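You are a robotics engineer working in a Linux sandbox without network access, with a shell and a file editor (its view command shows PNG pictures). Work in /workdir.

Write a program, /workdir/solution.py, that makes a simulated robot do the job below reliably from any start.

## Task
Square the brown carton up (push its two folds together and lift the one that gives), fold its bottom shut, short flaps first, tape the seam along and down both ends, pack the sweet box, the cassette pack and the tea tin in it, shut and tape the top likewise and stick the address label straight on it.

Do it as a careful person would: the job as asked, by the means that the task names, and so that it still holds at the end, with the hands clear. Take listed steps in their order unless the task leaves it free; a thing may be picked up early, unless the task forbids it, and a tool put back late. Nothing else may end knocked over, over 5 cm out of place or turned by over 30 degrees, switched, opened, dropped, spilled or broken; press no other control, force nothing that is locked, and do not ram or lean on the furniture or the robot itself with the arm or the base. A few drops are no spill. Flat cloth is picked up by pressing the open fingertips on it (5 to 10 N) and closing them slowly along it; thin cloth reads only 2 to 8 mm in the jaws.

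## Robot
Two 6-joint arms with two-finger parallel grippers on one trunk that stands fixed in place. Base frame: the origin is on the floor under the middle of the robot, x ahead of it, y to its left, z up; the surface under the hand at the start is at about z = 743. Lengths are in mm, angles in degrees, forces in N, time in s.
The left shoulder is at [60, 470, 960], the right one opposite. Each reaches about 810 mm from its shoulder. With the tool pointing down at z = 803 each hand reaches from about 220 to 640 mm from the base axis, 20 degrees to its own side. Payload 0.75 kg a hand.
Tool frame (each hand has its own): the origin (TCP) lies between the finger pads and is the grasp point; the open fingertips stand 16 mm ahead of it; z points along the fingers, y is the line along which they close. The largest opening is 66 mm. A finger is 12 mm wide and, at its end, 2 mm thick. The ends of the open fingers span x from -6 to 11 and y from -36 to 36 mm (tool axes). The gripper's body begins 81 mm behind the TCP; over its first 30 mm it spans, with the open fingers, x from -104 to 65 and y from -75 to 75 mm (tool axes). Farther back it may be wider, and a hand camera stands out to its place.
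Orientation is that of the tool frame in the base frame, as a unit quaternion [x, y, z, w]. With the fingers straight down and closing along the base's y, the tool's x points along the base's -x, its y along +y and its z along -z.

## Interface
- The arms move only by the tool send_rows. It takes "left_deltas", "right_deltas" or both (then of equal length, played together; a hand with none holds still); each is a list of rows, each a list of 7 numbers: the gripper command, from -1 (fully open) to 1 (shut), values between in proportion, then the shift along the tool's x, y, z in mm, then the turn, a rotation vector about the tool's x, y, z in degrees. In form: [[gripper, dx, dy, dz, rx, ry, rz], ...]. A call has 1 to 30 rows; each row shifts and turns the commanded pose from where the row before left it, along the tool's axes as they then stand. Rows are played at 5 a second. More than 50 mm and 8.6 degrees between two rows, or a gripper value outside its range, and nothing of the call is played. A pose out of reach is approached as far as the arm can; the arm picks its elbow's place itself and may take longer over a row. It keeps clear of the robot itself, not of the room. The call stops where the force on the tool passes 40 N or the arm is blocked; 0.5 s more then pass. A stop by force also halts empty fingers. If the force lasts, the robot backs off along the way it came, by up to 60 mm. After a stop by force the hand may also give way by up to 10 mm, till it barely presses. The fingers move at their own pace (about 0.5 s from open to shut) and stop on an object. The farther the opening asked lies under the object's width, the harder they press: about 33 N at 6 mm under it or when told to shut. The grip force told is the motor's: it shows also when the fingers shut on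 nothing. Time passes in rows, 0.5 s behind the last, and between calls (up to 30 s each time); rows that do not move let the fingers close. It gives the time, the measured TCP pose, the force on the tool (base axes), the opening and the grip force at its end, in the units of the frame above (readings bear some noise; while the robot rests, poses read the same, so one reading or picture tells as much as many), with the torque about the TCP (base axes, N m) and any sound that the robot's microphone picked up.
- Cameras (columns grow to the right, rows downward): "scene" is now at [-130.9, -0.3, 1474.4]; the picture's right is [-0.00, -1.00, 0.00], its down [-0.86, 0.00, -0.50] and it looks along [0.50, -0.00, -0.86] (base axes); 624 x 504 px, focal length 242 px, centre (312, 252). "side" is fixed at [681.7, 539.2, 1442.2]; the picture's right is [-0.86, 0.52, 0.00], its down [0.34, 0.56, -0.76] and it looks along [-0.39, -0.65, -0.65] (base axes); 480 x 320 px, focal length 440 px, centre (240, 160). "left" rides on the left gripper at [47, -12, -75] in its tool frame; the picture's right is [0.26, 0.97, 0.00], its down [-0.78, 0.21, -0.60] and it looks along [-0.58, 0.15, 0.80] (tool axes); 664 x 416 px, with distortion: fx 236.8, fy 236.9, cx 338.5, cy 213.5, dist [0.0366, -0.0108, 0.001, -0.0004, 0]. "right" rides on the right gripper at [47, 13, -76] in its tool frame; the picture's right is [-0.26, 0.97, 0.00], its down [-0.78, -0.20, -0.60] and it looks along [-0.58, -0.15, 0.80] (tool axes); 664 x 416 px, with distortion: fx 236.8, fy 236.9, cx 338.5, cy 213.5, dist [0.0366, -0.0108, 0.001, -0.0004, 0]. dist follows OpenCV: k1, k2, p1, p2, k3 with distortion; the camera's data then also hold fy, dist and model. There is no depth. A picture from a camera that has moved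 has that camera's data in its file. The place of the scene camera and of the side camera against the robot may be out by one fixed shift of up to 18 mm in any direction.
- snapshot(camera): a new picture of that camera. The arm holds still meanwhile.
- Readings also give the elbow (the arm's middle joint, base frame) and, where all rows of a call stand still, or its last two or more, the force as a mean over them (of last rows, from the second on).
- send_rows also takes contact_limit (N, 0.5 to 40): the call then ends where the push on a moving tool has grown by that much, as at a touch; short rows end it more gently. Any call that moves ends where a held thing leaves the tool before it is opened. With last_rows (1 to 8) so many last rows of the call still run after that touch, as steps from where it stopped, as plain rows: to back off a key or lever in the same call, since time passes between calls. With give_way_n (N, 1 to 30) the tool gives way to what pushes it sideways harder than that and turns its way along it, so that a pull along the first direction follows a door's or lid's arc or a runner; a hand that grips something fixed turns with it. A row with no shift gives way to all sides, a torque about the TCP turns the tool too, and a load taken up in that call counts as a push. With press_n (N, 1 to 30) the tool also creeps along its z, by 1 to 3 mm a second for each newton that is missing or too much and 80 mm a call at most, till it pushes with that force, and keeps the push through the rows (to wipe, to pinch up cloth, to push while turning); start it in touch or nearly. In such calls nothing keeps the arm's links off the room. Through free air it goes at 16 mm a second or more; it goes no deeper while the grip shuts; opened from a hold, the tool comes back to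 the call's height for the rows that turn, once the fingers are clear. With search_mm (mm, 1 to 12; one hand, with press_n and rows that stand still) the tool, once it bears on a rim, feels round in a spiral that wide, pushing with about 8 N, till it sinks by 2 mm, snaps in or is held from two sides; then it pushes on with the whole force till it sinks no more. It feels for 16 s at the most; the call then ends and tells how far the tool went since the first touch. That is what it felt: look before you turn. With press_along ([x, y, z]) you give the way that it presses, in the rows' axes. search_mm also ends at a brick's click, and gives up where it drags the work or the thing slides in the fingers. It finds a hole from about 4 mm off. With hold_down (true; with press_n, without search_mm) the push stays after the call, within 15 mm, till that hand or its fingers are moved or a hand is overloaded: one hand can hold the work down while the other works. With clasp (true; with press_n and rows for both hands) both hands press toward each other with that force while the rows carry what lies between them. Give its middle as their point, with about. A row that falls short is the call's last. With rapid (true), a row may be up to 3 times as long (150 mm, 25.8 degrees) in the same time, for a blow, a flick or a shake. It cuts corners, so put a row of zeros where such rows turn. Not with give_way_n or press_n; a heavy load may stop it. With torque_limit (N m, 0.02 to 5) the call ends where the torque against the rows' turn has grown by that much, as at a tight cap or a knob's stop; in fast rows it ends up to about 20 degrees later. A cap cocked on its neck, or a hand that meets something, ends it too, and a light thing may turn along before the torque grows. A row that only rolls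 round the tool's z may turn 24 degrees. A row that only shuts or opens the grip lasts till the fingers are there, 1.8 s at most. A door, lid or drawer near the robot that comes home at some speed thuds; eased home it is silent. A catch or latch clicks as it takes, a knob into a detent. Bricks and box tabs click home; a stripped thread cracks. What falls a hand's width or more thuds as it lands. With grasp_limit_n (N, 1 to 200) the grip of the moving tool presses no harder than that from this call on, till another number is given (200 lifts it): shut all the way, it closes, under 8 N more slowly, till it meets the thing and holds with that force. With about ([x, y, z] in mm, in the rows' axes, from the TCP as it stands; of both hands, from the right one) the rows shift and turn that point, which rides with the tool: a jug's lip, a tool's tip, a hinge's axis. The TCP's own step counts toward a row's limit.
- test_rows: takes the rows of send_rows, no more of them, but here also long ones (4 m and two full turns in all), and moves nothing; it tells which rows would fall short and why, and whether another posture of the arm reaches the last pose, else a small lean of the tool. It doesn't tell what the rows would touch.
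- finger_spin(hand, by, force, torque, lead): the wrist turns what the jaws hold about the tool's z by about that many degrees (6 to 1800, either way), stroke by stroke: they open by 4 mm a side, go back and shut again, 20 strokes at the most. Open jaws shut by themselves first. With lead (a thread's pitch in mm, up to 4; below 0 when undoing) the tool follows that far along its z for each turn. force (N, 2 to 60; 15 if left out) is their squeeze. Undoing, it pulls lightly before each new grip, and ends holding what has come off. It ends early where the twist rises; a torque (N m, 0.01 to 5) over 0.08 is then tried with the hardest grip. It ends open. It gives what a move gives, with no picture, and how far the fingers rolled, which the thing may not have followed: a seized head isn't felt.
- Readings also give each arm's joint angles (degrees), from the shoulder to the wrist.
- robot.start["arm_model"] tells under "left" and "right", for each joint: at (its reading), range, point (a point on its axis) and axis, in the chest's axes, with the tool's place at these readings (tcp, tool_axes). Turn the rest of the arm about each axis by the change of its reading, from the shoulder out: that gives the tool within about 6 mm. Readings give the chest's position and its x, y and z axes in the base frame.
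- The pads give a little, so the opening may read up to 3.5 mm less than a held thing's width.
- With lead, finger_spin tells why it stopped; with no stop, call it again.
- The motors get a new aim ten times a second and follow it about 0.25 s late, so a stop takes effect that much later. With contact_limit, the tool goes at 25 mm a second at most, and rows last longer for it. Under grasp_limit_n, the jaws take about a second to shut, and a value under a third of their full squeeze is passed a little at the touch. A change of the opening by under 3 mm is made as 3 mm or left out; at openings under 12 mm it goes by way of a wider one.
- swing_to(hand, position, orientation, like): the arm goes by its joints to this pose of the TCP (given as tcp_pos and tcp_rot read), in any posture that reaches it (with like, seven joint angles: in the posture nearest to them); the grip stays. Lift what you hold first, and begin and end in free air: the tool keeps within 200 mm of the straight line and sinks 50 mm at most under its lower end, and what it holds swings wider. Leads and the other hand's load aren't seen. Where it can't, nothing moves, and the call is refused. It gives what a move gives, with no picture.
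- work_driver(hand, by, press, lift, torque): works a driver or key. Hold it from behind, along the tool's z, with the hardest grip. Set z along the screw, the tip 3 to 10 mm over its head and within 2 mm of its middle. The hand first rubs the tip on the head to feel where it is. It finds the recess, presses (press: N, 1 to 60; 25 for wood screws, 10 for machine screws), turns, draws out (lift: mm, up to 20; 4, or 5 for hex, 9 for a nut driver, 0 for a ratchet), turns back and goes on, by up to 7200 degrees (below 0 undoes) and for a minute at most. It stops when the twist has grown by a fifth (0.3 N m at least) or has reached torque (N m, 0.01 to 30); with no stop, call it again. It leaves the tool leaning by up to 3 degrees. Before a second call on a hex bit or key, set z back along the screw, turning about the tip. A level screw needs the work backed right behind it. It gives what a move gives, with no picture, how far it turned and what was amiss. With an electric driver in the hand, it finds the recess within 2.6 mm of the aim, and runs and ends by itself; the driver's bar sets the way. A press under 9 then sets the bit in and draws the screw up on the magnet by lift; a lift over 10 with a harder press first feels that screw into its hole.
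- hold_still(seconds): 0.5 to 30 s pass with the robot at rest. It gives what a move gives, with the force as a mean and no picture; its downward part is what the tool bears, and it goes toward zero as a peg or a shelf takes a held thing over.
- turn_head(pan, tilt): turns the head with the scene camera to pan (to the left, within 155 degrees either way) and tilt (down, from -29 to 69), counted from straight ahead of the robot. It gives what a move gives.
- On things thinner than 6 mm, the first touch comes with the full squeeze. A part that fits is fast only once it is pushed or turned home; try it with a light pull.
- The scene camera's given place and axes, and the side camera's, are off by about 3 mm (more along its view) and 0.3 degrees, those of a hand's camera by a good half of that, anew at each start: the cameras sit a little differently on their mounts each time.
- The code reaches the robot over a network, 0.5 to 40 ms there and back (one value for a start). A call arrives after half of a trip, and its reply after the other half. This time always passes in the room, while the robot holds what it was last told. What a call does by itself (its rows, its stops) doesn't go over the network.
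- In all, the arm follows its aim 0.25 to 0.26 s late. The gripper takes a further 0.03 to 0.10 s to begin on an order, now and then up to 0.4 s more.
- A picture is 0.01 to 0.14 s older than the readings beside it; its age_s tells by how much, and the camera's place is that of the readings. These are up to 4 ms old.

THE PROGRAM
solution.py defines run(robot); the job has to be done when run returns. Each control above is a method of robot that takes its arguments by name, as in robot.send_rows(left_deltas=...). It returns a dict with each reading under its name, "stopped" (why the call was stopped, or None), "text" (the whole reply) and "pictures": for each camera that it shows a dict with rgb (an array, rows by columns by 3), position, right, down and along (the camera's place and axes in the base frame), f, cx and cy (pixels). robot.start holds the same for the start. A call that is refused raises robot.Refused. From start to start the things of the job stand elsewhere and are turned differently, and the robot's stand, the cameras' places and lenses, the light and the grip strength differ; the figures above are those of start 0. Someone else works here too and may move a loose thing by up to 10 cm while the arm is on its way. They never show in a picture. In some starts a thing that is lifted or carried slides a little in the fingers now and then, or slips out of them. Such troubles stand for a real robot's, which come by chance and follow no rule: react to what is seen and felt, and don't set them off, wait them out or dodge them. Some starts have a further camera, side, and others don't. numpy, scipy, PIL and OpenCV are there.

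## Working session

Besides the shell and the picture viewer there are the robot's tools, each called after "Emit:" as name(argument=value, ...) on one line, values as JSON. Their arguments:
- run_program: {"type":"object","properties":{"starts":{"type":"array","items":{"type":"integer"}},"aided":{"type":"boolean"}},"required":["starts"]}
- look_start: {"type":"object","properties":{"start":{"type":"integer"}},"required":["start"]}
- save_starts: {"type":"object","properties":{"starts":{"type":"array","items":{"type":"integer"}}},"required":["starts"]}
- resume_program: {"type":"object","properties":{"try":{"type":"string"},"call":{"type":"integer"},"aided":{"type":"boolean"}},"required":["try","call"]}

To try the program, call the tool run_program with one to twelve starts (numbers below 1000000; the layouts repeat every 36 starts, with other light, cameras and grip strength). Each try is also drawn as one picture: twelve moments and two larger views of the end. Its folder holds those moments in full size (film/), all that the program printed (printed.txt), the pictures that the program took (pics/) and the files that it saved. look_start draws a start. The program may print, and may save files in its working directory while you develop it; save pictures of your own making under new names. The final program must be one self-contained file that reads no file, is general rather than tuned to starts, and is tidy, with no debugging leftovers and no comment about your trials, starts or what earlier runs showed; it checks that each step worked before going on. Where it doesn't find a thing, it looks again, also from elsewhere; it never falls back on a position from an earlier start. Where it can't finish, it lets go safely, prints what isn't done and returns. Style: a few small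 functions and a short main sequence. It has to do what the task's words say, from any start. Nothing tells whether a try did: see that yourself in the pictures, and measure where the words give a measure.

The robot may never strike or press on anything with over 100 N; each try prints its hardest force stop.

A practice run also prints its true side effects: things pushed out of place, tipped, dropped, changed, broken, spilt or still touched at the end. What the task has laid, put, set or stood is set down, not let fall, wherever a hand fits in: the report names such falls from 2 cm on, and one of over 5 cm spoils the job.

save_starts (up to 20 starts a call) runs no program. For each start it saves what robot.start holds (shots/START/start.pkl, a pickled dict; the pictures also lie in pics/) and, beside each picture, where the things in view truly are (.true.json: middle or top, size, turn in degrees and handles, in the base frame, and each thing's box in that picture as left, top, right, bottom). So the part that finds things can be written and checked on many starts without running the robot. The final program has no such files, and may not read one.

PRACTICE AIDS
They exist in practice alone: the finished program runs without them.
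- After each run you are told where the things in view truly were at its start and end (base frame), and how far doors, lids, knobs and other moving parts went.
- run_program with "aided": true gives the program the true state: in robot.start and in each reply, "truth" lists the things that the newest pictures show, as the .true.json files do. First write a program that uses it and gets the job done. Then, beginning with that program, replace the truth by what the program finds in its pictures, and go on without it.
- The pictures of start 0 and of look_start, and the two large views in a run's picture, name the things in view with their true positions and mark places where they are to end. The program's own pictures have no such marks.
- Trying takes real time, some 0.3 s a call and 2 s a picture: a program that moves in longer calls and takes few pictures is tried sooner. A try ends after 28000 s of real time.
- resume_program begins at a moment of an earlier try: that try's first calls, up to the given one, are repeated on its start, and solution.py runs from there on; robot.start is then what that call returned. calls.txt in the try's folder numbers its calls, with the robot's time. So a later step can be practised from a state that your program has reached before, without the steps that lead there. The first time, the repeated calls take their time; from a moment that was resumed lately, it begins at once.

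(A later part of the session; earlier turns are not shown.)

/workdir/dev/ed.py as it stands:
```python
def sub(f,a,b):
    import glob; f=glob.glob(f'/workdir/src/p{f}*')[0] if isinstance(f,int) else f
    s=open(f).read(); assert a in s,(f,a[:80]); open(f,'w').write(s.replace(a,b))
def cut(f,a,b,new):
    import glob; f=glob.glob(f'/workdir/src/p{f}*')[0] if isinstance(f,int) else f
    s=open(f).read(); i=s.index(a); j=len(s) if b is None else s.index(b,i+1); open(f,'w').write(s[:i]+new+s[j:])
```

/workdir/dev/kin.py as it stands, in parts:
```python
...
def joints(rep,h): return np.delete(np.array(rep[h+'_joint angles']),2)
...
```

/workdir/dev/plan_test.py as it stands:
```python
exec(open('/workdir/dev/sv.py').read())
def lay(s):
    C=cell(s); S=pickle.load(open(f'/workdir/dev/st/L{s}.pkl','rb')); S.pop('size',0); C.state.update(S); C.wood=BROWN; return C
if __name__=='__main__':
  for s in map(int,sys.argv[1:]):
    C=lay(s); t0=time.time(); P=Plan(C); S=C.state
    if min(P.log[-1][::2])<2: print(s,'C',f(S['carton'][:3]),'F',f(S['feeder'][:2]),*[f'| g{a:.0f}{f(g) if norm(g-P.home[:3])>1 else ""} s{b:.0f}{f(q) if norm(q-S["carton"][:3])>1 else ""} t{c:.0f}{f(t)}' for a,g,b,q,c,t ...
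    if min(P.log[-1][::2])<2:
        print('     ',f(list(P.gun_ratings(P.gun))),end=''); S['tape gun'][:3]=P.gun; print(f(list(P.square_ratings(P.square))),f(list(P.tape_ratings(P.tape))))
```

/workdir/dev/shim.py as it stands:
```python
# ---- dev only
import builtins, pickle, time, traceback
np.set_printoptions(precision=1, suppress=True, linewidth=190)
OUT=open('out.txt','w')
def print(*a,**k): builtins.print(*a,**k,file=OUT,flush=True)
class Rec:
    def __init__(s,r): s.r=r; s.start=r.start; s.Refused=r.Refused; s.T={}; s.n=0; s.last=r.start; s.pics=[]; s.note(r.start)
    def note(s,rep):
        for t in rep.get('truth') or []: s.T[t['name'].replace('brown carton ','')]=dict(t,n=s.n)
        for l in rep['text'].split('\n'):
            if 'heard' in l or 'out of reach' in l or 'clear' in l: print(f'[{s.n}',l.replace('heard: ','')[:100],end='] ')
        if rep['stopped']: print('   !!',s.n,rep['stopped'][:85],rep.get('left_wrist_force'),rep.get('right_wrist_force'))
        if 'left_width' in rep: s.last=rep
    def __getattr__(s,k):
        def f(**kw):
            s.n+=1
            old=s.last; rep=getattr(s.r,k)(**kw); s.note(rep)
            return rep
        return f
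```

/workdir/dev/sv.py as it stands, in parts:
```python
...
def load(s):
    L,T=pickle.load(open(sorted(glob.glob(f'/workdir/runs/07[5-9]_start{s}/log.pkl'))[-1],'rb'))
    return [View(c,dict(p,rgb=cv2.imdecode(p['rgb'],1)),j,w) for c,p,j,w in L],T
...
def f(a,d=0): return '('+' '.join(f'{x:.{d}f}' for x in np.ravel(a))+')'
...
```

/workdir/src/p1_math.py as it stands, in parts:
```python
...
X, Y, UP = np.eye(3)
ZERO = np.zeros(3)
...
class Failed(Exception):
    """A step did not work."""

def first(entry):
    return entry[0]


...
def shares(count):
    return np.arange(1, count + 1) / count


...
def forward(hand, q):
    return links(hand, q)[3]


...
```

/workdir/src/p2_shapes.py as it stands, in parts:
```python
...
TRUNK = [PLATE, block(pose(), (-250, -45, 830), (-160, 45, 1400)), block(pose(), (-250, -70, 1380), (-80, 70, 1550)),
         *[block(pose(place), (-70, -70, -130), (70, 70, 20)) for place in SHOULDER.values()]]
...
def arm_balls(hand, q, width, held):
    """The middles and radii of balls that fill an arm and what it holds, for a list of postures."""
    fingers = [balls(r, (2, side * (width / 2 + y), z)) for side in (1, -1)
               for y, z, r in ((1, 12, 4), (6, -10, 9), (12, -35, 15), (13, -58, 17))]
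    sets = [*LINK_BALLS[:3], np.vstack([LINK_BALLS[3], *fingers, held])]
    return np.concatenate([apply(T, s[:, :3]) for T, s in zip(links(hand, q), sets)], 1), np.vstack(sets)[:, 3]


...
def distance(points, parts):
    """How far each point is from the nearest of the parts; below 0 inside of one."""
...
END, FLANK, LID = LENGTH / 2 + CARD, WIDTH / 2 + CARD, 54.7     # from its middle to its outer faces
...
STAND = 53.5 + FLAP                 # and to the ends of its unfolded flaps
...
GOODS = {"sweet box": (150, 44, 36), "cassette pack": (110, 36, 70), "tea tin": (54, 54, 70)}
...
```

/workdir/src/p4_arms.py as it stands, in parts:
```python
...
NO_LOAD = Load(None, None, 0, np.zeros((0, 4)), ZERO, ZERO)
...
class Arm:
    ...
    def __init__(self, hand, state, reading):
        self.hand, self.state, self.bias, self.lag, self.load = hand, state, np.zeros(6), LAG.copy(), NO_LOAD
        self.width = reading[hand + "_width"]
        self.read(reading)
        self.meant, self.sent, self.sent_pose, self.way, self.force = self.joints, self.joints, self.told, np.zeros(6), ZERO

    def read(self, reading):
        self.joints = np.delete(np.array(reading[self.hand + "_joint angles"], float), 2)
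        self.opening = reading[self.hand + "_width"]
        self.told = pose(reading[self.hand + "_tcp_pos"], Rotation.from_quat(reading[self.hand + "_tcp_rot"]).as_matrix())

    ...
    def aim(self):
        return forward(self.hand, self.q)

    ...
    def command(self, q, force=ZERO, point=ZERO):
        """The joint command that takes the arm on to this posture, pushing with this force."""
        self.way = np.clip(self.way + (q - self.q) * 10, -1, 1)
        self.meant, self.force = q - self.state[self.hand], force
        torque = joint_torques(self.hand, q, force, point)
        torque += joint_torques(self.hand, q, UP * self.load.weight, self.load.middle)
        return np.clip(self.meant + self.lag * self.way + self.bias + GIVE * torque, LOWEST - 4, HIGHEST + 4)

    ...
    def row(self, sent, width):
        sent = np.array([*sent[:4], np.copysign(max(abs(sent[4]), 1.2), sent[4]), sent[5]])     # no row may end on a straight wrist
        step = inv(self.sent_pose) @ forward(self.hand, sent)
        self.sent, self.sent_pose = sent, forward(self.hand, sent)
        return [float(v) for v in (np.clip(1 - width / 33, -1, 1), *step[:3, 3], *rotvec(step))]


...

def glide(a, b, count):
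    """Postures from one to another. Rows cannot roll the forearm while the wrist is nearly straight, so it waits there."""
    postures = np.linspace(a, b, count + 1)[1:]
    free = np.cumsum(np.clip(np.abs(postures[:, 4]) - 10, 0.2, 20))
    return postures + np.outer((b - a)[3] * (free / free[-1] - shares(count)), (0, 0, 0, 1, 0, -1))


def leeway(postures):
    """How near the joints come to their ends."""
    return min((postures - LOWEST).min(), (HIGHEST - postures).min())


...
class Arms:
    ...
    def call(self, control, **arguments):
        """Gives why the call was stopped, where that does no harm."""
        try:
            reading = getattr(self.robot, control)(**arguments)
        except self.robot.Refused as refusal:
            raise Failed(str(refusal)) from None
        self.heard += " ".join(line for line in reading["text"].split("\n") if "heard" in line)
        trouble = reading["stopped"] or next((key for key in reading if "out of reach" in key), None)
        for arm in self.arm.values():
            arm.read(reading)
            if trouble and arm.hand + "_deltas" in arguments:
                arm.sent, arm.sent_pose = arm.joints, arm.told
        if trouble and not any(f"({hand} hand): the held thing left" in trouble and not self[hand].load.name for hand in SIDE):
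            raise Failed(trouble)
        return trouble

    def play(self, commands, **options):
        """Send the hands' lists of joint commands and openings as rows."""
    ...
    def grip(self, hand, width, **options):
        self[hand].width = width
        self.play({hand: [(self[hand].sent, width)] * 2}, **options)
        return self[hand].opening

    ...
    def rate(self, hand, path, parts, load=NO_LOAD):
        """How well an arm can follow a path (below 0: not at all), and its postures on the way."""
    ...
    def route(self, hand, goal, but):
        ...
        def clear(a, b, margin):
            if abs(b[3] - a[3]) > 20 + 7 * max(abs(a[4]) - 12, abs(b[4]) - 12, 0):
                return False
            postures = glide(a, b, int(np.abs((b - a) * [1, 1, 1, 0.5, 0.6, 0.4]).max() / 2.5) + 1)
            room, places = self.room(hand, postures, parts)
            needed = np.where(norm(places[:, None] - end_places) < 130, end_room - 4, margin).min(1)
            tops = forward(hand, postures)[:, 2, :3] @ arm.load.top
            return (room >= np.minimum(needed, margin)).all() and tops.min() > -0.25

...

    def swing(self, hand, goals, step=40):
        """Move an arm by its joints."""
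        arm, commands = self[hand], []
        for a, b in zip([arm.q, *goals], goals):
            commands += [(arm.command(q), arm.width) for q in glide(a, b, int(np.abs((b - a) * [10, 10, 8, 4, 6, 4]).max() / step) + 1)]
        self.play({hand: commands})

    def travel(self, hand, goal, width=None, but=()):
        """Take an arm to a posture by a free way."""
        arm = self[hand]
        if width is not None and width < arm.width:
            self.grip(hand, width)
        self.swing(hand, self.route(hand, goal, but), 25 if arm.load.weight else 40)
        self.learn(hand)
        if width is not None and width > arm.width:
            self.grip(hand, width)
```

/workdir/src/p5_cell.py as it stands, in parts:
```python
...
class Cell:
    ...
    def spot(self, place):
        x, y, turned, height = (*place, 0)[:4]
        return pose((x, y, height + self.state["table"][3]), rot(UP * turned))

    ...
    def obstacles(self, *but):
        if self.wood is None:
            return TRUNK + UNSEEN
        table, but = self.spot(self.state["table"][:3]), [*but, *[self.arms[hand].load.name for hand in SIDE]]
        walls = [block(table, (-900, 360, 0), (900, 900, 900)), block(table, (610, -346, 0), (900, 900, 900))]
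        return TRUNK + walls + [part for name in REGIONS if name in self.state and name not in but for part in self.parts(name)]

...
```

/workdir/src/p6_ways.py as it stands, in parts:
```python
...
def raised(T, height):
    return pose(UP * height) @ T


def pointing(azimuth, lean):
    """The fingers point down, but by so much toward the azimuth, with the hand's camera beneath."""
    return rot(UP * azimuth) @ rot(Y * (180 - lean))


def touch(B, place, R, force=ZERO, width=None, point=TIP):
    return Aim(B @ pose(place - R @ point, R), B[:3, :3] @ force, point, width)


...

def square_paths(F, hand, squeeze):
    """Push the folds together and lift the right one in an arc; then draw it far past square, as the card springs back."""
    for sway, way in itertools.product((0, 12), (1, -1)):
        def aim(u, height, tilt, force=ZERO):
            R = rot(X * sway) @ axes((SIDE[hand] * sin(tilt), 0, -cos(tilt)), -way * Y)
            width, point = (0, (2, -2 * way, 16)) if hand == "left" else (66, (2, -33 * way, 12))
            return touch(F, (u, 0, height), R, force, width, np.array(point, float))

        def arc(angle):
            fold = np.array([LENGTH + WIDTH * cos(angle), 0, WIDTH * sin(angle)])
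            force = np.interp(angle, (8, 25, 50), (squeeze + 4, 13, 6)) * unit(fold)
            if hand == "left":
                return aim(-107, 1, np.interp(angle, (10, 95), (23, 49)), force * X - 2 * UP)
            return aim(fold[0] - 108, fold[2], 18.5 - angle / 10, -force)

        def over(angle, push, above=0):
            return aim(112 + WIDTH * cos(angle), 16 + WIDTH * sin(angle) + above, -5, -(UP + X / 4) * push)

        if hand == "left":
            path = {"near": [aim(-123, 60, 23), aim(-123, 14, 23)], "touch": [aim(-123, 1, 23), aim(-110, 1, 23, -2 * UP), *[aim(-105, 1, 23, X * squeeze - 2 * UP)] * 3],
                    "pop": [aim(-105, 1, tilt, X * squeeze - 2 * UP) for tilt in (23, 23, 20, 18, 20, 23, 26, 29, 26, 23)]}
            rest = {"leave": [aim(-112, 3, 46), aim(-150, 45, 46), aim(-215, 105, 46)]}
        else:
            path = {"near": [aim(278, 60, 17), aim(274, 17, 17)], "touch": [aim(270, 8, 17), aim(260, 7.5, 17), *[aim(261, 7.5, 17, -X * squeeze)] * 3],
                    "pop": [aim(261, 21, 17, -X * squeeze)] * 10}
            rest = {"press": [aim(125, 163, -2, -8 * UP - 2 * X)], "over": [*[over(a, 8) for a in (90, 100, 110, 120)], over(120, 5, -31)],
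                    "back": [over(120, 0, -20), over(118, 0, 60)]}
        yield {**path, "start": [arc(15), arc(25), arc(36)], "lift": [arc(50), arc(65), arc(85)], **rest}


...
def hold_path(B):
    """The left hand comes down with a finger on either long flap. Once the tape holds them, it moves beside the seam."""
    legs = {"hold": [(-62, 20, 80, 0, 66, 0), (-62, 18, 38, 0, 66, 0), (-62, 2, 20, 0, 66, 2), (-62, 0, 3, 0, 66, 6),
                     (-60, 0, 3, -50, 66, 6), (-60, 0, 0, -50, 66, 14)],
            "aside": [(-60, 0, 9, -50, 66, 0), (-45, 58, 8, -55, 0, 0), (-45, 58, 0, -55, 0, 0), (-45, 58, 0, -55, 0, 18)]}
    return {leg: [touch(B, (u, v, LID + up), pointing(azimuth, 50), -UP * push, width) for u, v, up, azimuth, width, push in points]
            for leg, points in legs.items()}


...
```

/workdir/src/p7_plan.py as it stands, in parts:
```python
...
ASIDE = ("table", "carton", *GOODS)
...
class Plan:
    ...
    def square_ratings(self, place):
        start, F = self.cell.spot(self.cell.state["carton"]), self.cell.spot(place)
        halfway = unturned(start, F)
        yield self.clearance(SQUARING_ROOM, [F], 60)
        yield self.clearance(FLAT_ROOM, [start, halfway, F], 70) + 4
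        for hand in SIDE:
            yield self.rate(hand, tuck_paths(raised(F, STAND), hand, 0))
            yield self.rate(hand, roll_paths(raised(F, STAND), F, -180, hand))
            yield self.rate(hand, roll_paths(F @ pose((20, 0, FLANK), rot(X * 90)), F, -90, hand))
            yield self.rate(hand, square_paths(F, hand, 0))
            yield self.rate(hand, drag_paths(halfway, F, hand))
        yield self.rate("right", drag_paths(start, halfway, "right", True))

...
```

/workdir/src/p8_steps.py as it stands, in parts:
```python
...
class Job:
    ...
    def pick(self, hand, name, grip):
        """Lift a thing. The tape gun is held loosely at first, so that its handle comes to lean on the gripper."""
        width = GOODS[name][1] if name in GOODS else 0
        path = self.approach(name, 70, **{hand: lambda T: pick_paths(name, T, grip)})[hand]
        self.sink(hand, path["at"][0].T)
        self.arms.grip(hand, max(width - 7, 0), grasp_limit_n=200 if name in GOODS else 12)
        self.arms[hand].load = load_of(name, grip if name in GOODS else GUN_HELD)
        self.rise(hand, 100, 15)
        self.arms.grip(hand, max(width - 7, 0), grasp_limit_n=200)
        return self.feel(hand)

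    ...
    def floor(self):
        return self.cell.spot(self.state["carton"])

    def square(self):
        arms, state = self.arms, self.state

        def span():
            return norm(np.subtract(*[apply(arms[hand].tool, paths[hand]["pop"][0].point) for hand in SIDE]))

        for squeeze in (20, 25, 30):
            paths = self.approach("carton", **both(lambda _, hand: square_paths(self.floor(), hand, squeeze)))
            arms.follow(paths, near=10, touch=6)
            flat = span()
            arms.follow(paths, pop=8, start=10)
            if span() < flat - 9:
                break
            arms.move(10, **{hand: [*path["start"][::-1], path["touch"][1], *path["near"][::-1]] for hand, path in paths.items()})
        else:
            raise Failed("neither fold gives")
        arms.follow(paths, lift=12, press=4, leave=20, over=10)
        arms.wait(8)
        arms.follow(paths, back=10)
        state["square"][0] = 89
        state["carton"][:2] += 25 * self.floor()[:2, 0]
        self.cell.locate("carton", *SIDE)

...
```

Emit:
run_program(starts=[16,20,27,33], aided=true)

```text
start 16: the program ran to its end; ended at 686 s after 379 calls; force stops 0; side effects: none; picture: runs/088_start16/film.png
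truly, at the start (base frame, mm): brown carton middle [408.0, -167.0, 745.0], turned -87.0 degrees; sweet box middle [375.0, 65.0, 762.0], turned 169.0 degrees; brown carton inside top [361.0, -170.0, 822.0], turned -87.0 degrees; cassette pack middle [509.0, 180.0, 779.0], turned -112.0 degrees; tea tin middle [345.0, 160.0, 779.0], turned 25.0 degrees; address label middle [615.0, 27.0, 819.0], turned -95.0 degrees; brown carton left bottom flap middle [319.0, -137.0, 752.0], turned to 0.0 degrees (shut 90.0, open 0.0); brown carton front bottom flap middle [317.0, -172.0, 745.0], turned to 0.0 degrees (shut 90.0, open 0.0); brown carton left wall middle [406.0, -132.0, 752.0], turned to 2.0 degrees (shut 90.0, open 0.0); brown carton back bottom flap middle [324.0, -322.0, 755.0], turned to 0.0 degrees (shut 90.0, open 0.0); brown carton left top flap middle [494.0, -128.0, 752.0], turned to 0.0 degrees (shut 90.0, open 0.0); brown carton back wall middle [416.0, -317.0, 755.0], turned to 178.0 degrees (shut 90.0, open 0.0); label feeder middle [653.0, 23.0, 781.0], turned -95.0 degrees; brown carton front top flap middle [499.0, -163.0, 745.0], turned to 0.0 degrees (shut 90.0, open 0.0)
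truly, at the end (base frame, mm): brown carton middle [408.0, -167.0, 745.0], turned -87.0 degrees; sweet box middle [302.0, 65.0, 762.0], turned 169.0 degrees; brown carton inside top [361.0, -170.0, 822.0], turned -87.0 degrees; cassette pack middle [509.0, 180.0, 779.0], turned -112.0 degrees; tea tin middle [345.0, 160.0, 779.0], turned 25.0 degrees; address label middle [615.0, 27.0, 819.0], turned -95.0 degrees; red tape gun middle [379.0, -502.0, 773.0], turned -1.0 degrees; brown carton back bottom flap middle [324.0, -322.0, 755.0], turned to 0.0 degrees (shut 90.0, open 0.0); brown carton right wall middle [417.0, -352.0, 748.0], turned to 2.0 degrees (shut 90.0, open 0.0); brown carton back wall middle [416.0, -317.0, 755.0], turned to 178.0 degrees (shut 90.0, open 0.0); brown carton back top flap middle [507.0, -312.0, 755.0], turned to 0.0 degrees (shut 90.0, open 0.0)
truly, parts that move: brown carton left bottom flap turns from 90 (shut) to 0 (open) degrees: 0 at the start, 0 to 0 on the way, 0 at the end; brown carton front bottom flap turns from 90 (shut) to 0 (open) degrees: 0 at the start, 0 to 0 on the way, 0 at the end; brown carton left wall turns from 90 (shut) to 0 (open) degrees: 2 at the start, 2 to 2 on the way, 2 at the end; brown carton back bottom flap turns from 90 (shut) to 0 (open) degrees: 0 at the start, 0 to 0 on the way, 0 at the end; brown carton left top flap turns from 90 (shut) to 0 (open) degrees: 0 at the start, 0 to 0 on the way, 0 at the end; brown carton back wall turns from 90 (shut) to 0 (open) degrees: 178 at the start, 178 to 178 on the way, 178 at the end; brown carton front top flap turns from 90 (shut) to 0 (open) degrees: 0 at the start, 0 to 0 on the way, 0 at the end; brown carton back top flap turns from 90 (shut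) to 0 (open) degrees: 0 at the start, 0 to 0 on the way, 0 at the end

start 20: the program ran to its end; ended at 1369 s after 815 calls; force stops 0; side effects: none; picture: runs/088_start20/film.png
truly, at the start (base frame, mm): brown carton middle [436.0, -144.0, 747.0], turned -95.0 degrees; sweet box middle [465.0, 33.0, 763.0], turned -156.0 degrees; brown carton inside top [389.0, -139.0, 823.0], turned -95.0 degrees; cassette pack middle [362.0, 226.0, 780.0], turned -119.0 degrees; tea tin middle [586.0, 249.0, 780.0], turned 137.0 degrees; address label middle [581.0, 89.0, 820.0], turned -95.0 degrees; brown carton left bottom flap middle [352.0, -101.0, 753.0], turned to 0.0 degrees (shut 90.0, open 0.0); brown carton front bottom flap middle [345.0, -135.0, 747.0], turned to 0.0 degrees (shut 90.0, open 0.0); brown carton left wall middle [439.0, -109.0, 753.0], turned to 2.0 degrees (shut 90.0, open 0.0); brown carton back bottom flap middle [331.0, -284.0, 756.0], turned to 0.0 degrees (shut 90.0, open 0.0); brown carton back wall middle [422.0, -293.0, 756.0], turned to 178.0 degrees (shut 90.0, open 0.0); brown carton left top flap middle [526.0, -117.0, 753.0], turned to 0.0 degrees (shut 90.0, open 0.0); brown carton front top flap middle [527.0, -152.0, 747.0], turned to 0.0 degrees (shut 90.0, open 0.0); brown carton back top flap middle [513.0, -301.0, 756.0], turned to 0.0 degrees (shut 90.0, open 0.0); label feeder middle [619.0, 85.0, 782.0], turned -95.0 degrees
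truly, at the end (base frame, mm): brown carton middle [436.0, -144.0, 747.0], turned -95.0 degrees; sweet box middle [414.0, 73.0, 763.0], turned -154.0 degrees; brown carton inside top [389.0, -139.0, 823.0], turned -95.0 degrees; cassette pack middle [362.0, 226.0, 780.0], turned -119.0 degrees; tea tin middle [586.0, 249.0, 780.0], turned 137.0 degrees; address label middle [581.0, 89.0, 820.0], turned -95.0 degrees; red tape gun middle [393.0, -644.0, 791.0], turned 14.0 degrees; brown carton right wall middle [419.0, -328.0, 749.0], turned to 2.0 degrees (shut 90.0, open 0.0); brown carton back bottom flap middle [331.0, -284.0, 756.0], turned to 0.0 degrees (shut 90.0, open 0.0); brown carton back wall middle [422.0, -293.0, 756.0], turned to 178.0 degrees (shut 90.0, open 0.0); brown carton right top flap middle [506.0, -336.0, 749.0], turned to -0.0 degrees (shut 90.0, open 0.0); brown carton back top flap middle [513.0, -301.0, 756.0], turned to 0.0 degrees (shut 90.0, open 0.0)
truly, parts that move: brown carton left bottom flap turns from 90 (shut) to 0 (open) degrees: 0 at the start, 0 to 0 on the way, 0 at the end; brown carton front bottom flap turns from 90 (shut) to 0 (open) degrees: 0 at the start, 0 to 0 on the way, 0 at the end; brown carton left wall turns from 90 (shut) to 0 (open) degrees: 2 at the start, 2 to 2 on the way, 2 at the end; brown carton back bottom flap turns from 90 (shut) to 0 (open) degrees: 0 at the start, 0 to 0 on the way, 0 at the end; brown carton back wall turns from 90 (shut) to 0 (open) degrees: 178 at the start, 178 to 178 on the way, 178 at the end; brown carton left top flap turns from 90 (shut) to 0 (open) degrees: 0 at the start, 0 to 0 on the way, 0 at the end; brown carton front top flap turns from 90 (shut) to 0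 (open) degrees: 0 at the start, 0 to 0 on the way, 0 at the end; brown carton back top flap turns from 90 (shut) to 0 (open) degrees: 0 at the start, 0 to 0 on the way, 0 at the end

start 27: the program ran to its end; ended at 836 s after 480 calls; force stops 0; side effects: none; picture: runs/088_start27/film.png
truly, at the start (base frame, mm): brown carton middle [483.0, -235.0, 741.0], turned -55.0 degrees; sweet box middle [462.0, 60.0, 757.0], turned 52.0 degrees; brown carton inside top [445.0, -262.0, 818.0], turned -55.0 degrees; cassette pack middle [313.0, 37.0, 774.0], turned 5.0 degrees; tea tin middle [427.0, 192.0, 774.0], turned 27.0 degrees; address label middle [602.0, 33.0, 814.0], turned -60.0 degrees; brown carton left bottom flap middle [391.0, -256.0, 748.0], turned to 0.0 degrees (shut 90.0, open 0.0); brown carton front bottom flap middle [408.0, -287.0, 741.0], turned to 0.0 degrees (shut 90.0, open 0.0); brown carton left wall middle [463.0, -206.0, 748.0], turned to 2.0 degrees (shut 90.0, open 0.0); brown carton left top flap middle [535.0, -156.0, 748.0], turned to 0.0 degrees (shut 90.0, open 0.0); brown carton front top flap middle [559.0, -183.0, 741.0], turned to 0.0 degrees (shut 90.0, open 0.0); brown carton back bottom flap middle [493.0, -410.0, 750.0], turned to 0.0 degrees (shut 90.0, open 0.0); brown carton back wall middle [569.0, -358.0, 750.0], turned to 178.0 degrees (shut 90.0, open 0.0); brown carton back top flap middle [644.0, -306.0, 750.0], turned to 0.0 degrees (shut 90.0, open 0.0); label feeder middle [635.0, 52.0, 777.0], turned -60.0 degrees
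truly, at the end (base frame, mm): sweet box middle [466.0, 49.0, 757.0], turned 50.0 degrees; brown carton inside top [445.0, -262.0, 818.0], turned -55.0 degrees; cassette pack middle [313.0, 37.0, 774.0], turned 5.0 degrees; tea tin middle [427.0, 192.0, 774.0], turned 27.0 degrees; address label middle [602.0, 33.0, 814.0], turned -60.0 degrees; brown carton back bottom flap middle [493.0, -410.0, 750.0], turned to 0.0 degrees (shut 90.0, open 0.0); brown carton right bottom flap middle [517.0, -437.0, 744.0], turned to -0.0 degrees (shut 90.0, open 0.0); brown carton front bottom flap middle [408.0, -287.0, 741.0], turned to 0.0 degrees (shut 90.0, open 0.0); brown carton left bottom flap middle [391.0, -256.0, 748.0], turned to 0.0 degrees (shut 90.0, open 0.0); brown carton back wall middle [569.0, -358.0, 750.0], turned to 178.0 degrees (shut 90.0, open 0.0)
truly, parts that move: brown carton left bottom flap turns from 90 (shut) to 0 (open) degrees: 0 at the start, 0 to 0 on the way, 0 at the end; brown carton front bottom flap turns from 90 (shut) to 0 (open) degrees: 0 at the start, 0 to 0 on the way, 0 at the end; brown carton left wall turns from 90 (shut) to 0 (open) degrees: 2 at the start, 2 to 2 on the way, 2 at the end; brown carton left top flap turns from 90 (shut) to 0 (open) degrees: 0 at the start, 0 to 0 on the way, 0 at the end; brown carton front top flap turns from 90 (shut) to 0 (open) degrees: 0 at the start, 0 to 0 on the way, 0 at the end; brown carton back bottom flap turns from 90 (shut) to 0 (open) degrees: 0 at the start, 0 to 0 on the way, 0 at the end; brown carton back wall turns from 90 (shut) to 0 (open) degrees: 178 at the start, 178 to 178 on the way, 178 at the end; brown carton back top flap turns from 90 (shut) to 0 (open)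 degrees: 0 at the start, 0 to 0 on the way, 0 at the end

start 33: the program ran to its end; ended at 830 s after 488 calls; force stops 0; side effects: none; picture: runs/088_start33/film.png
truly, at the start (base frame, mm): brown carton middle [467.0, -90.0, 738.0], turned -58.0 degrees; sweet box middle [414.0, 139.0, 754.0], turned 3.0 degrees; brown carton inside top [427.0, -115.0, 815.0], turned -58.0 degrees; cassette pack middle [474.0, 254.0, 771.0], turned 0.0 degrees; tea tin middle [475.0, 333.0, 771.0], turned -92.0 degrees; address label middle [670.0, 167.0, 811.0], turned -103.0 degrees; brown carton left bottom flap middle [375.0, -107.0, 744.0], turned to 0.0 degrees (shut 90.0, open 0.0); brown carton front bottom flap middle [390.0, -139.0, 738.0], turned to 0.0 degrees (shut 90.0, open 0.0); brown carton left wall middle [449.0, -60.0, 744.0], turned to 2.0 degrees (shut 90.0, open 0.0); brown carton back bottom flap middle [469.0, -266.0, 747.0], turned to 0.0 degrees (shut 90.0, open 0.0); brown carton left top flap middle [523.0, -14.0, 744.0], turned to 0.0 degrees (shut 90.0, open 0.0); brown carton front top flap middle [545.0, -42.0, 738.0], turned to 0.0 degrees (shut 90.0, open 0.0); brown carton back wall middle [547.0, -217.0, 747.0], turned to 178.0 degrees (shut 90.0, open 0.0); brown carton right wall middle [565.0, -247.0, 741.0], turned to 2.0 degrees (shut 90.0, open 0.0); brown carton back top flap middle [624.0, -169.0, 747.0], turned to 0.0 degrees (shut 90.0, open 0.0); label feeder middle [707.0, 158.0, 774.0], turned -103.0 degrees
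truly, at the end (base frame, mm): brown carton middle [467.0, -90.0, 738.0], turned -58.0 degrees; sweet box middle [398.0, 137.0, 754.0], turned 2.0 degrees; brown carton inside top [427.0, -115.0, 815.0], turned -58.0 degrees; cassette pack middle [474.0, 254.0, 771.0], turned 0.0 degrees; tea tin middle [475.0, 333.0, 771.0], turned -92.0 degrees; address label middle [670.0, 167.0, 811.0], turned -103.0 degrees; red tape gun middle [583.0, -475.0, 765.0], turned 44.0 degrees; brown carton right bottom flap middle [491.0, -294.0, 741.0], turned to -0.0 degrees (shut 90.0, open 0.0); brown carton back bottom flap middle [469.0, -266.0, 747.0], turned to 0.0 degrees (shut 90.0, open 0.0)
truly, parts that move: brown carton left bottom flap turns from 90 (shut) to 0 (open) degrees: 0 at the start, 0 to 0 on the way, 0 at the end; brown carton front bottom flap turns from 90 (shut) to 0 (open) degrees: 0 at the start, 0 to 0 on the way, 0 at the end; brown carton left wall turns from 90 (shut) to 0 (open) degrees: 2 at the start, 2 to 2 on the way, 2 at the end; brown carton back bottom flap turns from 90 (shut) to 0 (open) degrees: 0 at the start, 0 to 0 on the way, 0 at the end; brown carton left top flap turns from 90 (shut) to 0 (open) degrees: 0 at the start, 0 to 0 on the way, 0 at the end; brown carton front top flap turns from 90 (shut) to 0 (open) degrees: 0 at the start, 0 to 0 on the way, 0 at the end; brown carton back wall turns from 90 (shut) to 0 (open) degrees: 178 at the start, 178 to 178 on the way, 178 at the end; brown carton right wall turns from 90 (shut) to 0 (open) degrees: 2 at the start, 2 to 2 on the way, 2 at the end
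```

```bash
cd /workdir && W=900 ./outs
```

```text
== 088_start16
0:survey@1  dz (0.3) tape(5 4 1) feed(1 4 0) cart(4 3 0) leaf(3 4 0)
 plan g8(434 -523 0) s6(380 -130 -90) t7(410 -160 -30)
1:exp@47 [49 left hand out of reach, approached as far as the arm can: row 10 (row 10: the arm can't take that po] 
SING 1 (-7 -37 101 14 2 -19) t_wrist_force: [1.0, 1.0, -1.6]
right_torque: [-0.05, -0.05, 0.01]
right_width: 65.9
right_grip_force: 0.1
right_joint angles: [-11.6, -35.3, 0.0, 124.9, 1.4, 70.0, -1.1]
right_elbow: [-62.0, -445.0, 1239.0]
left joints allow a turn about the tool's z of: [170.0, -270.0]
chest position: [-0.1, 0.0, 959.9]
chest axes: [[1.0, 0.0, 0.0], [0.0, 1.0, 0.0], [0.0, 0.0, 1.0]]
head pan, tilt: [-10.0, 52.1]
off 1 (5 3 -1 -9 -35 -13)(68 20 1)(72 21 1)(67 20 1)(82 23 1)(65 20 1)(69 21 1)
 sweet box
||  o6 sweet (365 58 167) 
|z100t16(-1 1 6 -1)w43 z100t18(-2 -1 5 0)w43   o8 sweet (356 53 166) 
|  o10 sweet (351 42 164) 
|z100t5(1 0 3 0)w43   o12 sweet (343 43 164) 
|  o14 sweet (335 46 165) 
|  o16 sweet (329 51 166) 
|  o18 sweet (320 56 167) 
|  o20 sweet (311 62 168) 
|
 tape gun
  o22 tape  (379 -502 -1) 
OUT the right hand does not get at OUT the right hand does not get at OUT the right hand does not get at OUT the right hand does not get at OUT the right hand does not get at OUT the right hand does not get at cpu 39 t 686.2
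== 088_start20
0:survey@1  dz (2.5) cass(0 4 1) tea (2 4 0)
 plan g8(415 -531 4) s6(380 -130 -90) t6(435 -135 -30)
1:exp@47 [49 left hand out of reach, approached as far as the arm can: row 13 (row 13: the arm can't take that po] 
SING 1 (-13 -38 94 72 1 -26) ht_wrist_force: [1.4, 0.3, -2.7]
right_torque: [-0.05, -0.1, 0.0]
right_width: 66.1
right_grip_force: 0.0
right_joint angles: [-10.9, -35.0, 0.0, 125.3, 1.2, 70.0, -1.0]
right_elbow: [-60.9, -447.0, 1240.0]
left joints allow a turn about the tool's z of: [170.0, -300.0]
chest position: [-0.1, -0.2, 959.9]
chest axes: [[1.0, 0.0, 0.0], [0.0, 1.0, 0.0], [0.0, 0.0, 1.0]]
head pan, tilt: [-10.0, 52.1]
off 1 (0 -2 -5 143 -25 -37)(56 18 0)(42 15 2)(67 20 1)(80 23 1)(60 19 1)(66 20 1)
 sweet box
|  o4 sweet (460 40 25) 
|  o6 sweet (453 45 26) 
||  o10 sweet (442 55 28) 
|  o12 sweet (436 60 29) 
|  o14 sweet (430 65 30) 
|  o16 sweet (424 71 31) 
|  o18 sweet (419 77 32) 
|  o20 sweet (413 82 32) 
|
 tape gun
|z15t1(-2 -1 3 4)w22 z30t2(-2 -1 3 4)w22   o24 tape  (402 -548 7) 
|z15t1(-1 0 3 4)w22 z30t2(-4 0 3 4)w22   o26 tape  (396 -562 9) 
|z15t1(-2 0 3 4)w22 z30t2(-2 -1 4 4)w22 [426 right hand out of reach, approached as far as the arm can: row 1 (row 1: the arm would meet the robo] FAILED right hand out of reach, approached as far as the arm can exp rise swing
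[429 right hand out of reach, approached as far as the arm can: row 1 (row 1: the arm would meet the robo] [431 right hand out of reach, approached as far as the arm can: row 1 (row 1: the arm would meet the robo] [475 left hand out of reach, approached as far as the arm can: row 11 (row 11: the arm can't take that po] 
SING 39 (-10 -35 100 -15 0 14) rist_force: [-0.1, 0.2, -2.4]
right_torque: [-0.01, -0.13, -0.03]
right_width: 55.7
right_grip_force: 0.1
right_joint angles: [-9.4, -36.6, 0.0, 126.2, -1.2, 69.0, -3.0]
right_elbow: [-69.9, -449.0, 1235.8]
left joints allow a turn about the tool's z of: [350.0, -350.0]
chest position: [-0.1, -0.2, 959.9]
chest axes: [[1.0, 0.0, 0.0], [0.0, 1.0, 0.0], [0.0, 0.0, 1.0]]
head pan, tilt: [-10.0, 52.1]
off 39 (0 0 1 18 -37 -24)(39 14 1)(42 16 1)(67 20 0)(80 22 1)(60 19 1)(66 20 1)
 sweet box
  o28 sweet (407 86 33) 
|  o30 sweet (413 77 31) 
|z100t14(-1 0 1 4)w43 ||z100t7(-1 1 0 4)w43 |z100t7(1 0 0 5)w43 z100t8(-1 0 0 -4)w43 z100t13(1 1 0 4)w43 |z100t7(0 -1 1 4)w43 z100t14(-1 1 1 4)w43 |z30t2(2 -5 3 0)w37 z45t3(4 -3 3 0)w37 z60t4(-6 0 11 0)w37 z80t4(-12 0 16 0)w37 z100t5(-11 2 16 0)w37 z100t7(-50 34 21 0)w37 z100t8(19 -45 -33 0)w37 z100t10(39 -13 20 0)w37 z100t12(-14 45 32 0)w37 z100t14(-44 12 -19 0)w37 z100t15(16 -44 -31 0)w37 z100t17(42 -12 18 0)w37 z100t18(-12 45 31 0)w37 z50t19(-6 -11 -47 0)w37 z25t20(14 1 -21 0)w37 ||z100t7(0 0 0 4)w43 |z100t7(0 1 0 4)w43 z100t14(-1 0 0 4)w43 
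 tape gun
  o48 tape  (390 -573 13) 
|z30t2(-3 1 2 5)w22 z45t4(-3 -1 2 4)w22 z60t5(-3 0 2 5)w22 z25t24(4 0 -3 -7)w22   o50 tape  (389 -588 13) 
|z30t2(-2 -1 3 4)w22 z45t3(-3 0 2 5)w22 z60t4(-3 0 3 4)w22 z100t19(-7 0 5 4)w22 z25t24(6 0 -4 -8)w22   o52 tape  (390 -599 10) 
|z30t2(-2 -1 3 4)w22 z45t3(-2 0 3 5)w22    !! 806 stopped in row 4 (right hand): the held thing left the tool; the commanded pose is no [-1.0, -0.4, 0.5] [0.4, -0.5, -0.9]
z100t10(-77 42 34 82)w0 OUT stopped in row 4 (right hand):   o54 tape  (393 -644 14) 
toppled [393.0, -644.0, 791.0] 90
cpu 48 t 1369.1
== 088_start27
0:survey@1  dz (0.7)
 plan g12(603 -630 44) s6(405 -130 -90) t5(410 -160 -40)
1:exp@47 off 0 (-5 0 2 11 -2 -8)[49 left hand out of reach, approached as far as the arm can: row 8 (row 8: the arm can't take that pose] 
SING 1 (-16 -36 102 13 2 -2) ght_wrist_force: [1.8, 0.5, -2.0]
right_torque: [-0.05, -0.1, 0.03]
right_width: 65.9
right_grip_force: 0.0
right_joint angles: [-11.1, -35.2, 0.0, 125.0, 1.3, 70.4, -1.2]
right_elbow: [-62.1, -446.0, 1238.9]
left joints allow a turn about the tool's z of: [180.0, -230.0]
chest position: [0.1, 0.2, 960.1]
chest axes: [[1.0, 0.0, 0.0], [0.0, 1.0, 0.0], [0.0, 0.0, 1.0]]
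head pan, tilt: [-10.1, 52.0]
off 1 (-7 5 6 -15 -19 -31)[78 left hand out of reach, approached as far as the arm can: row 13 (row 13: the arm can't take that po] 
SING 27 (-7 -34 100 -2 0 -24) 
off 27 (5 0 -2 56 -23 -33)(77 22 1)(74 21 1)(72 21 1)(78 23 1)(84 24 1)(64 15 1)
 sweet box
|  o4 sweet (456 57 51) 
||||z100t9(-1 0 5 3)w43 |||z30t1(0 2 20 -1)w46 z100t9(1 0 -1 4)w43 z100t13(0 0 -1 -4)w43 z100t16(0 0 0 4)w43 z100t20(-1 1 1 -4)w43 ||
 tape gun
|z30t2(-1 0 3 4)w22   o24 tape  (606 -644 44) 
|z30t2(-2 0 3 3)w22 z45t3(-1 0 4 4)w22   o26 tape  (610 -656 44) 
|z30t2(-3 1 4 3)w22 z45t3(-2 0 3 4)w22 z100t17(-6 0 5 4)w22 z25t22(3 0 -3 -4)w22   o28 tape  (616 -668 45) 
|z45t3(-2 0 4 5)w22   o30 tape  (620 -676 50) 
|z45t2(-4 0 2 6)w22 z60t3(-4 0 3 5)w22 z80t4(-4 0 3 5)w22    !! 468 stopped in row 8 (right hand): the arm was blocked; the commanded pose is now the mea [-1.1, -0.7, -0.1] [-5.5, 3.9, -3.8]
z100t12(8 -1 -4 -8)w22 OUT stopped in row 8 (right hand):   o32 tape  (605 -711 62) 
OUT the right hand does not get at cpu 40 t 836.2
== 088_start33
0:survey@1  dz (0.9)
 plan g11(568 -448 31) s6(455 -80 -90) t6(460 -135 -40)
1:exp@47 [49 left hand out of reach, approached as far as the arm can: row 19 (row 19: the arm can't take that po] 
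SING 1 (-13 -34 98 30 1 -27) wrist_force: [-0.2, 0.8, -4.2]
right_torque: [-0.05, -0.13, 0.03]
right_width: 65.9
right_grip_force: 0.1
right_joint angles: [-11.3, -35.1, 0.0, 125.2, 1.8, 70.1, -1.8]
right_elbow: [-62.0, -446.1, 1240.0]
left joints allow a turn about the tool's z of: [120.0, -320.0]
chest position: [-0.1, -0.1, 960.0]
chest axes: [[1.0, 0.0, 0.0], [0.0, 1.0, 0.0], [0.0, 0.0, 1.0]]
head pan, tilt: [-10.0, 52.0]
off 1 (-1 3 1 63 -38 -46)[83 left hand out of reach, approached as far as the arm can: row 7 (row 7: the arm can't take that pose] 
SING 34 (-11 -33 98 -35 -1 36) 
off 34 (0 1 -3 -57 -32 21)(67 20 1)(67 20 1)(69 21 1)(52 17 2)(45 16 1)(48 17 1)
 sweet box
|z100t15(-3 0 6 2)w43 |||||z30t2(-9 0 13 0)w44 z45t3(-6 1 6 -1)w43 |||z25t21(-4 0 5 -1)w43 |
 tape gun
|  o24 tape  (571 -457 34) 
[379 right hand out of reach, approached as far as the arm can: row 18 (row 18: the arm can't take that p] OUT right hand out of reach, appro |||z100t7(-6 -1 7 7)w22   o31 tape  (580 -474 43) 
|cpu 41 t 829.6
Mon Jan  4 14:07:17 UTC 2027
```

```bash
cd /workdir
cat > /tmp/t.py <<'E'
exec(open('/workdir/dev/plan_test.py').read().split("if __name")[0])
for s,c in ((20,426),(27,468),(33,379)):
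    L=pickle.load(open(f'runs/088_start{s}/joints.pkl','rb')); print(s)
    for h,n,st,w,F,sent,j,meant,way,le in L:
        if c-2<=n<=c+2 and not le and h=='right': print(' ',h[0],n,f(j),f(forward(h,j)[:3,3]), f((distance(*[(m,TRUNK) for m,r in [arm_balls(h,[j],30,NO_LOAD.balls)]][0])-arm_balls(h,[j],30,NO_LOAD.balls)[1]).min()))
C=lay(5); A=C.arms
def hp(B,l0,a0,l1,a1):
    legs = {"hold": [(-62, 20, 80, a0,l0), (-62, 0, 3, a0,l0),(-60, 0, 3, a1,l1),(-60, 0, 3, -50,50), (-45, 58, 8, -55, 50)]}
    return {leg: [touch(B, (u, v, LID + up), pointing(azimuth, l), ZERO, 66) for u, v, up, azimuth, l in points] for leg, points in legs.items()}
for v in [(50,0,50,-50),(40,0,50,-50),(35,0,50,-50),(35,0,35,-30),(30,0,50,-50),(50,-35,50,-50)]:
  print(v,[f([A.rate('left',hp(raised(C.spot(place),z),*v),C.obstacles(*ASIDE))[0] for z in (STAND,LID)]) for place in [(410,-110,-40),(410,-160,-30),(435,-110,-40),(410,-85,-40),(385,-110,-50)]])
E
OMP_NUM_THREADS=1 timeout 100 python3 /tmp/t.py
```

```text
20
  r 424 (-41 12 153 113 32 18) (338 -584 797) (-0)
  r 425 (-41 12 153 113 32 18) (338 -583 798) (-1)
27
  r 466 (-36 61 32 37 82 91) (627 -728 877) (52)
  r 467 (-40 61 35 37 84 87) (595 -756 863) (50)
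  r 469 (-39 61 44 36 82 84) (575 -737 814) (50)
  r 470 (-39 61 44 37 82 84) (576 -737 815) (50)
33
  r 378 (2 -24 106 -24 -29 -24) (449 -417 1411) (116)
  r 380 (-7 -0 110 -6 -1 49) (585 -532 1089) (125)
  r 381 (-7 -0 110 -5 -1 49) (585 -532 1089) (125)
(50, 0, 50, -50) ['(8 -7)', '(11 6)', '(9 -3)', '(6 -102)', '(6 -6)']
(40, 0, 50, -50) ['(11 7)', '(11 10)', '(11 9)', '(11 5)', '(11 8)']
(35, 0, 50, -50) ['(11 10)', '(-7 9)', '(11 11)', '(11 9)', '(11 11)']
(35, 0, 35, -30) ['(11 11)', '(-7 9)', '(11 11)', '(11 11)', '(11 11)']
(30, 0, 50, -50) ['(11 11)', '(-24 4)', '(11 11)', '(11 10)', '(11 11)']
(50, -35, 50, -50) ['(11 10)', '(12 5)', '(11 11)', '(11 10)', '(11 11)']
```

```bash
cd /workdir && W=260 ./outs 087
```

```text
== 087_start8
6:square@159 
== 14 (23, 18, 29) 0 17 7.5 (-86.1 8.4)(-3 1) (247.5 11.2)(2 3) | 7 2.0 (-82.2 15.0)(-4 2) (247.6 27.3)(0 -4) 
== 14 (23, 18, 29) 0 11 7.5 (-84.1 9.8)(-4 0) (247.1 11.0)(2 -1) | 7 2.0 (-80.8 11.6)(-3 2) (242.4 30.6)(-3 -4) 
== 14 (23, 18, 29) 0 8 11 (-109.1 -1.0)(-17 2) (258.4 12.0)(18 2) | 0 7.4 (-108.6 -1.1)(-19 5) (258.3 25.7)(17 -4) 
== 14 (23, 18, 29) 4 11 7.5 (-108.5 2.5)(-17 2) (258.6 9.5)(17 2) | 7 2.1 (-108.4 2.3)(-18 -1) (258.2 23.6)(14 -4) 
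== 14 (32, 30, 40) 4 11 7.5 (-104.0 7.4)(-12 1) (257.7 9.8)(14 0) | 7 2.0 (-104.1 5.2)(-14 -1) (256.4 24.5)(12 -4) 
== 14 (45, 40, 50) 0 11 7.5 (-109.4 2.0)(-18 8) (258.0 10.0)(19 1) | 7 2.0 (-109.2 1.6)(-17 -1) (258.2 23.3)(15 -5) 
== 14 (23, 18, 29) 0 25 11 (-109.0 2.6)(-19 0) (259.0 12.5)(18 3) | 0 7.4 (-108.5 1.5)(-19 1) (258.9 26.2)(16 -4) 
== 20 (23, 15, 32) 0 11 7.5 (-108.9 3.1)(-24 1) (258.5 9.0)(25 0) | 7 2.1 (-111.3 1.1)(-19 -4) (255.8 26.0)(18 -3) 
== 20 (23, 18, 29) 0 17 7.5 (-109.5 1.5)(-26 2) (258.6 10.0)(30 2) | 7 2.0 (-110.4 3.4)(-21 -2) (256.9 23.9)(19 -4) cpu 1 t 380.4
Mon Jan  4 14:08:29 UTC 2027
```

```bash
cd /workdir && cat > /tmp/e.py <<'E'
exec(open('/workdir/dev/ed.py').read())
sub(4,'''        sent = np.array([*sent[:4], np.copysign(max(abs(sent[4]), 1.2), sent[4]), sent[5]])     # no row may end on a straight wrist
''','')
cut(4,"def glide(","def leeway(","")
sub(4,'''        self.width = reading[hand + "_width"]
        self.read(reading)''','''        self.width, self.exact = reading[hand + "_width"], False
        self.read(reading)''')
sub(4,'''            if trouble and arm.hand + "_deltas" in arguments:
                arm.sent, arm.sent_pose = arm.joints, arm.told''','''            if trouble and (arm.hand + "_deltas" in arguments or arm.hand == arguments.get("hand")):
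                arm.sent, arm.sent_pose, arm.exact = arm.joints, arm.told, False''')
sub(4,'''            if abs(b[3] - a[3]) > 20 + 7 * max(abs(a[4]) - 12, abs(b[4]) - 12, 0):
                return False
            postures = glide(a, b, int(np.abs((b - a) * [1, 1, 1, 0.5, 0.6, 0.4]).max() / 2.5) + 1)
''','''            postures = glide(a, b, 25)
''')
sub(4,"def leeway(",'''def glide(a, b, step):
    """Postures from one to another, by about so many millimetres."""
    return a + np.outer(shares(int(np.abs((b - a) * [10, 10, 8, 4, 6, 4]).max() / step) + 1), b - a)


def leeway(''')
cut(4,"    def swing(","    def travel(",'''    def jump(self, hand, sent):
        """Go to a nearby command by the joints. Unlike rows this gets through a straight wrist, and leaves no doubt where the command is."""
        arm, T = self[hand], forward(hand, sent)
        try:
            self.call("swing_to", hand=hand, position=T[:3, 3].tolist(), like=np.insert(sent, 2, 0).tolist(),
                      orientation=Rotation.from_matrix(T[:3, :3]).as_quat().tolist())
            arm.sent, arm.sent_pose, arm.exact = sent, T, True
        except Refused:
            self.play({hand: [(sent, arm.width)]})

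    def swing(self, hand, goals, step=40):
        """Move an arm through some postures."""
        arm, rows = self[hand], []
        for a, b in zip([arm.q, *goals], goals):
            commands = [(arm.command(q), arm.width) for q in glide(a, b, step)]
            for straight, group in itertools.groupby(commands, lambda command: abs(command[0][4]) < 10):
                if straight:
                    self.play({hand: rows})
                    rows = []
                    for sent, _ in list(group)[::-8][::-1]:
                        self.jump(hand, sent)
                else:
                    rows += group
        self.play({hand: rows})

''')
sub(4,'''25 if arm.load.weight else 40)
''','''25 if arm.load.weight else 40)
        if not arm.exact:
            self.jump(hand, arm.sent)
''')
sub(4,"raise Failed(str(refusal)) from None","raise Refused(str(refusal)) from None")
sub(1,'''def first(entry)''','''class Refused(Failed):
    """The robot did not take a call."""


def first(entry)''')
sub(6,'''[(-62, 20, 80, 0, 66, 0), (-62, 18, 38, 0, 66, 0), (-62, 2, 20, 0, 66, 2), (-62, 0, 3, 0, 66, 6),''','''[(-60, 26, 80, -35, 66, 0), (-60, 24, 38, -35, 66, 0), (-60, 8, 20, -35, 66, 2), (-60, 2, 3, -35, 66, 6),''')
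sub(6,"def square_paths(F, hand, squeeze):","def square_paths(F, hand, squeeze=0, level=11):")
sub(6,'''aim(-110, 1, 23, -2 * UP), *[aim(-105, 1, 23, X * squeeze - 2 * UP)] * 3],
                    "pop": [aim(-105, 1, tilt, X * squeeze - 2 * UP) for tilt in (23, 23, 20, 18, 20, 23, 26, 29, 26, 23)]}''','''aim(-111, 1, 23, -2 * UP), *[aim(-109, 1, 23, X * squeeze - 2 * UP)] * 3],
                    "pop": [aim(-108, 1, tilt, X * squeeze - 2 * UP) for tilt in (23, 23, 20, 18, 20, 23, 26, 29, 26, 23)]}''')
sub(6,'''"touch": [aim(-123, 1, 23),''','''"touch": [*[aim(-123, 1, 23, -2 * UP)] * 2,''')
sub(6,'''aim(274, 17, 17)], "touch": [aim(270, 8, 17), aim(260, 7.5, 17), *[aim(261, 7.5, 17, -X * squeeze)] * 3],
                    "pop": [aim(261, 21, 17, -X * squeeze)] * 10}''','''aim(274, level + 6, 17)],
                    "touch": [*[aim(u, level, 17) for u in (271, 269, 261)], *[aim(260, level, 17, -X * squeeze)] * 3],
                    "pop": [aim(260, level + 14, 17, -X * squeeze)] * 10}''')
sub(7,"square_paths(F, hand, 0)","square_paths(F, hand)")
sub(8,"for squeeze in (20, 25, 30):","for grasp in ((14, 11), (14, 13), (17, 9), (20, 11)):")
sub(8,"square_paths(self.floor(), hand, squeeze)","square_paths(self.floor(), hand, *grasp)")
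sub(8,'''[*path["start"][::-1], path["touch"][1], *path["near"][::-1]]''','''(path["near"] + path["touch"] + path["start"])[::-1]''')
sub(8,'''        self.arms.grip(hand, max(width - 7, 0), grasp_limit_n=200)
''','''        if name not in GOODS:
            self.arms.grip(hand, 0, grasp_limit_n=200)
''')
sub('/workdir/dev/shim.py',"old=s.last; rep=getattr(s.r,k)(**kw); s.note(rep)","""try: rep=getattr(s.r,k)(**kw)
            except s.Refused as e: print(f'[{s.n} refused',str(e)[:60],end='] '); raise
            s.note(rep)""")
E
python3 /tmp/e.py; FRESH=1 ./dall
```

```text
0 ok (5 6 6) 16
1 ok (11 5 8) shelve/l:-4 label/l:-1 12
2 ok (11 6 8) 9
3 ok (11 3 -2) slide/l:-0 23
4 ok (11 5 5) shelve/r:-1 14
5 ok (11 6 5) 9
6 ok (10 6 5) shelve/l:-4 11
7 ok (10 6 8) 13
8 ok (6 6 4) label/l:-3 16
9 ok (11 -2 -1) shelve/r:-1 tape/l:-1 18
11 ok (11 4 8) 10
12 FAIL 3 shelve the right hand does not get at the sweet box (8 6 6) shelve/r:-5 shelve/r:-7 [shelve112, put86, reach22]
13 ok (6 6 8) shelve/l:-4 9
14 ok (11 4 4) shelve/l:-4 9
15 FAIL 21 label the right hand does not get at the feeder (11 6 -4) shelve/r:-1 tape/r:-4 label/r:-8 [label244, approach33, reach22]
16 ok (6 6 8) 13
17 ok (11 6 7) 14
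18 ok (4 5 8) 13
19 ok (11 6 8) 10
20 ok (7 6 8) 9
21 ok (11 -5 -3) shelve/r:-1 square/l:-4 29
22 ok (3 6 2) 12
23 ok (11 5 4) shelve/r:-1 shelve/r:-1 10
24 ok (10 6 7) 9
25 ok (3 6 8) 13
26 ok (11 6 5) shelve/r:-1 16
27 ok (11 2 8) label/l:-2 13
28 ok (11 6 6) 9
29 ok (11 6 8) shelve/r:-1 9
30 ok (11 6 6) 9
31 ok (11 3 -2) shelve/r:-1 27
32 ok (11 2 8) 9
33 ok (11 6 6) shelve/l:-4 10
34 ok (11 6 4) 15
35 ok (6 6 8) 9
```

```bash
cd /workdir && ./mk TRUTH=2 MARK=10,19 MAXF=4
```

```text
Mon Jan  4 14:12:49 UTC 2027
```

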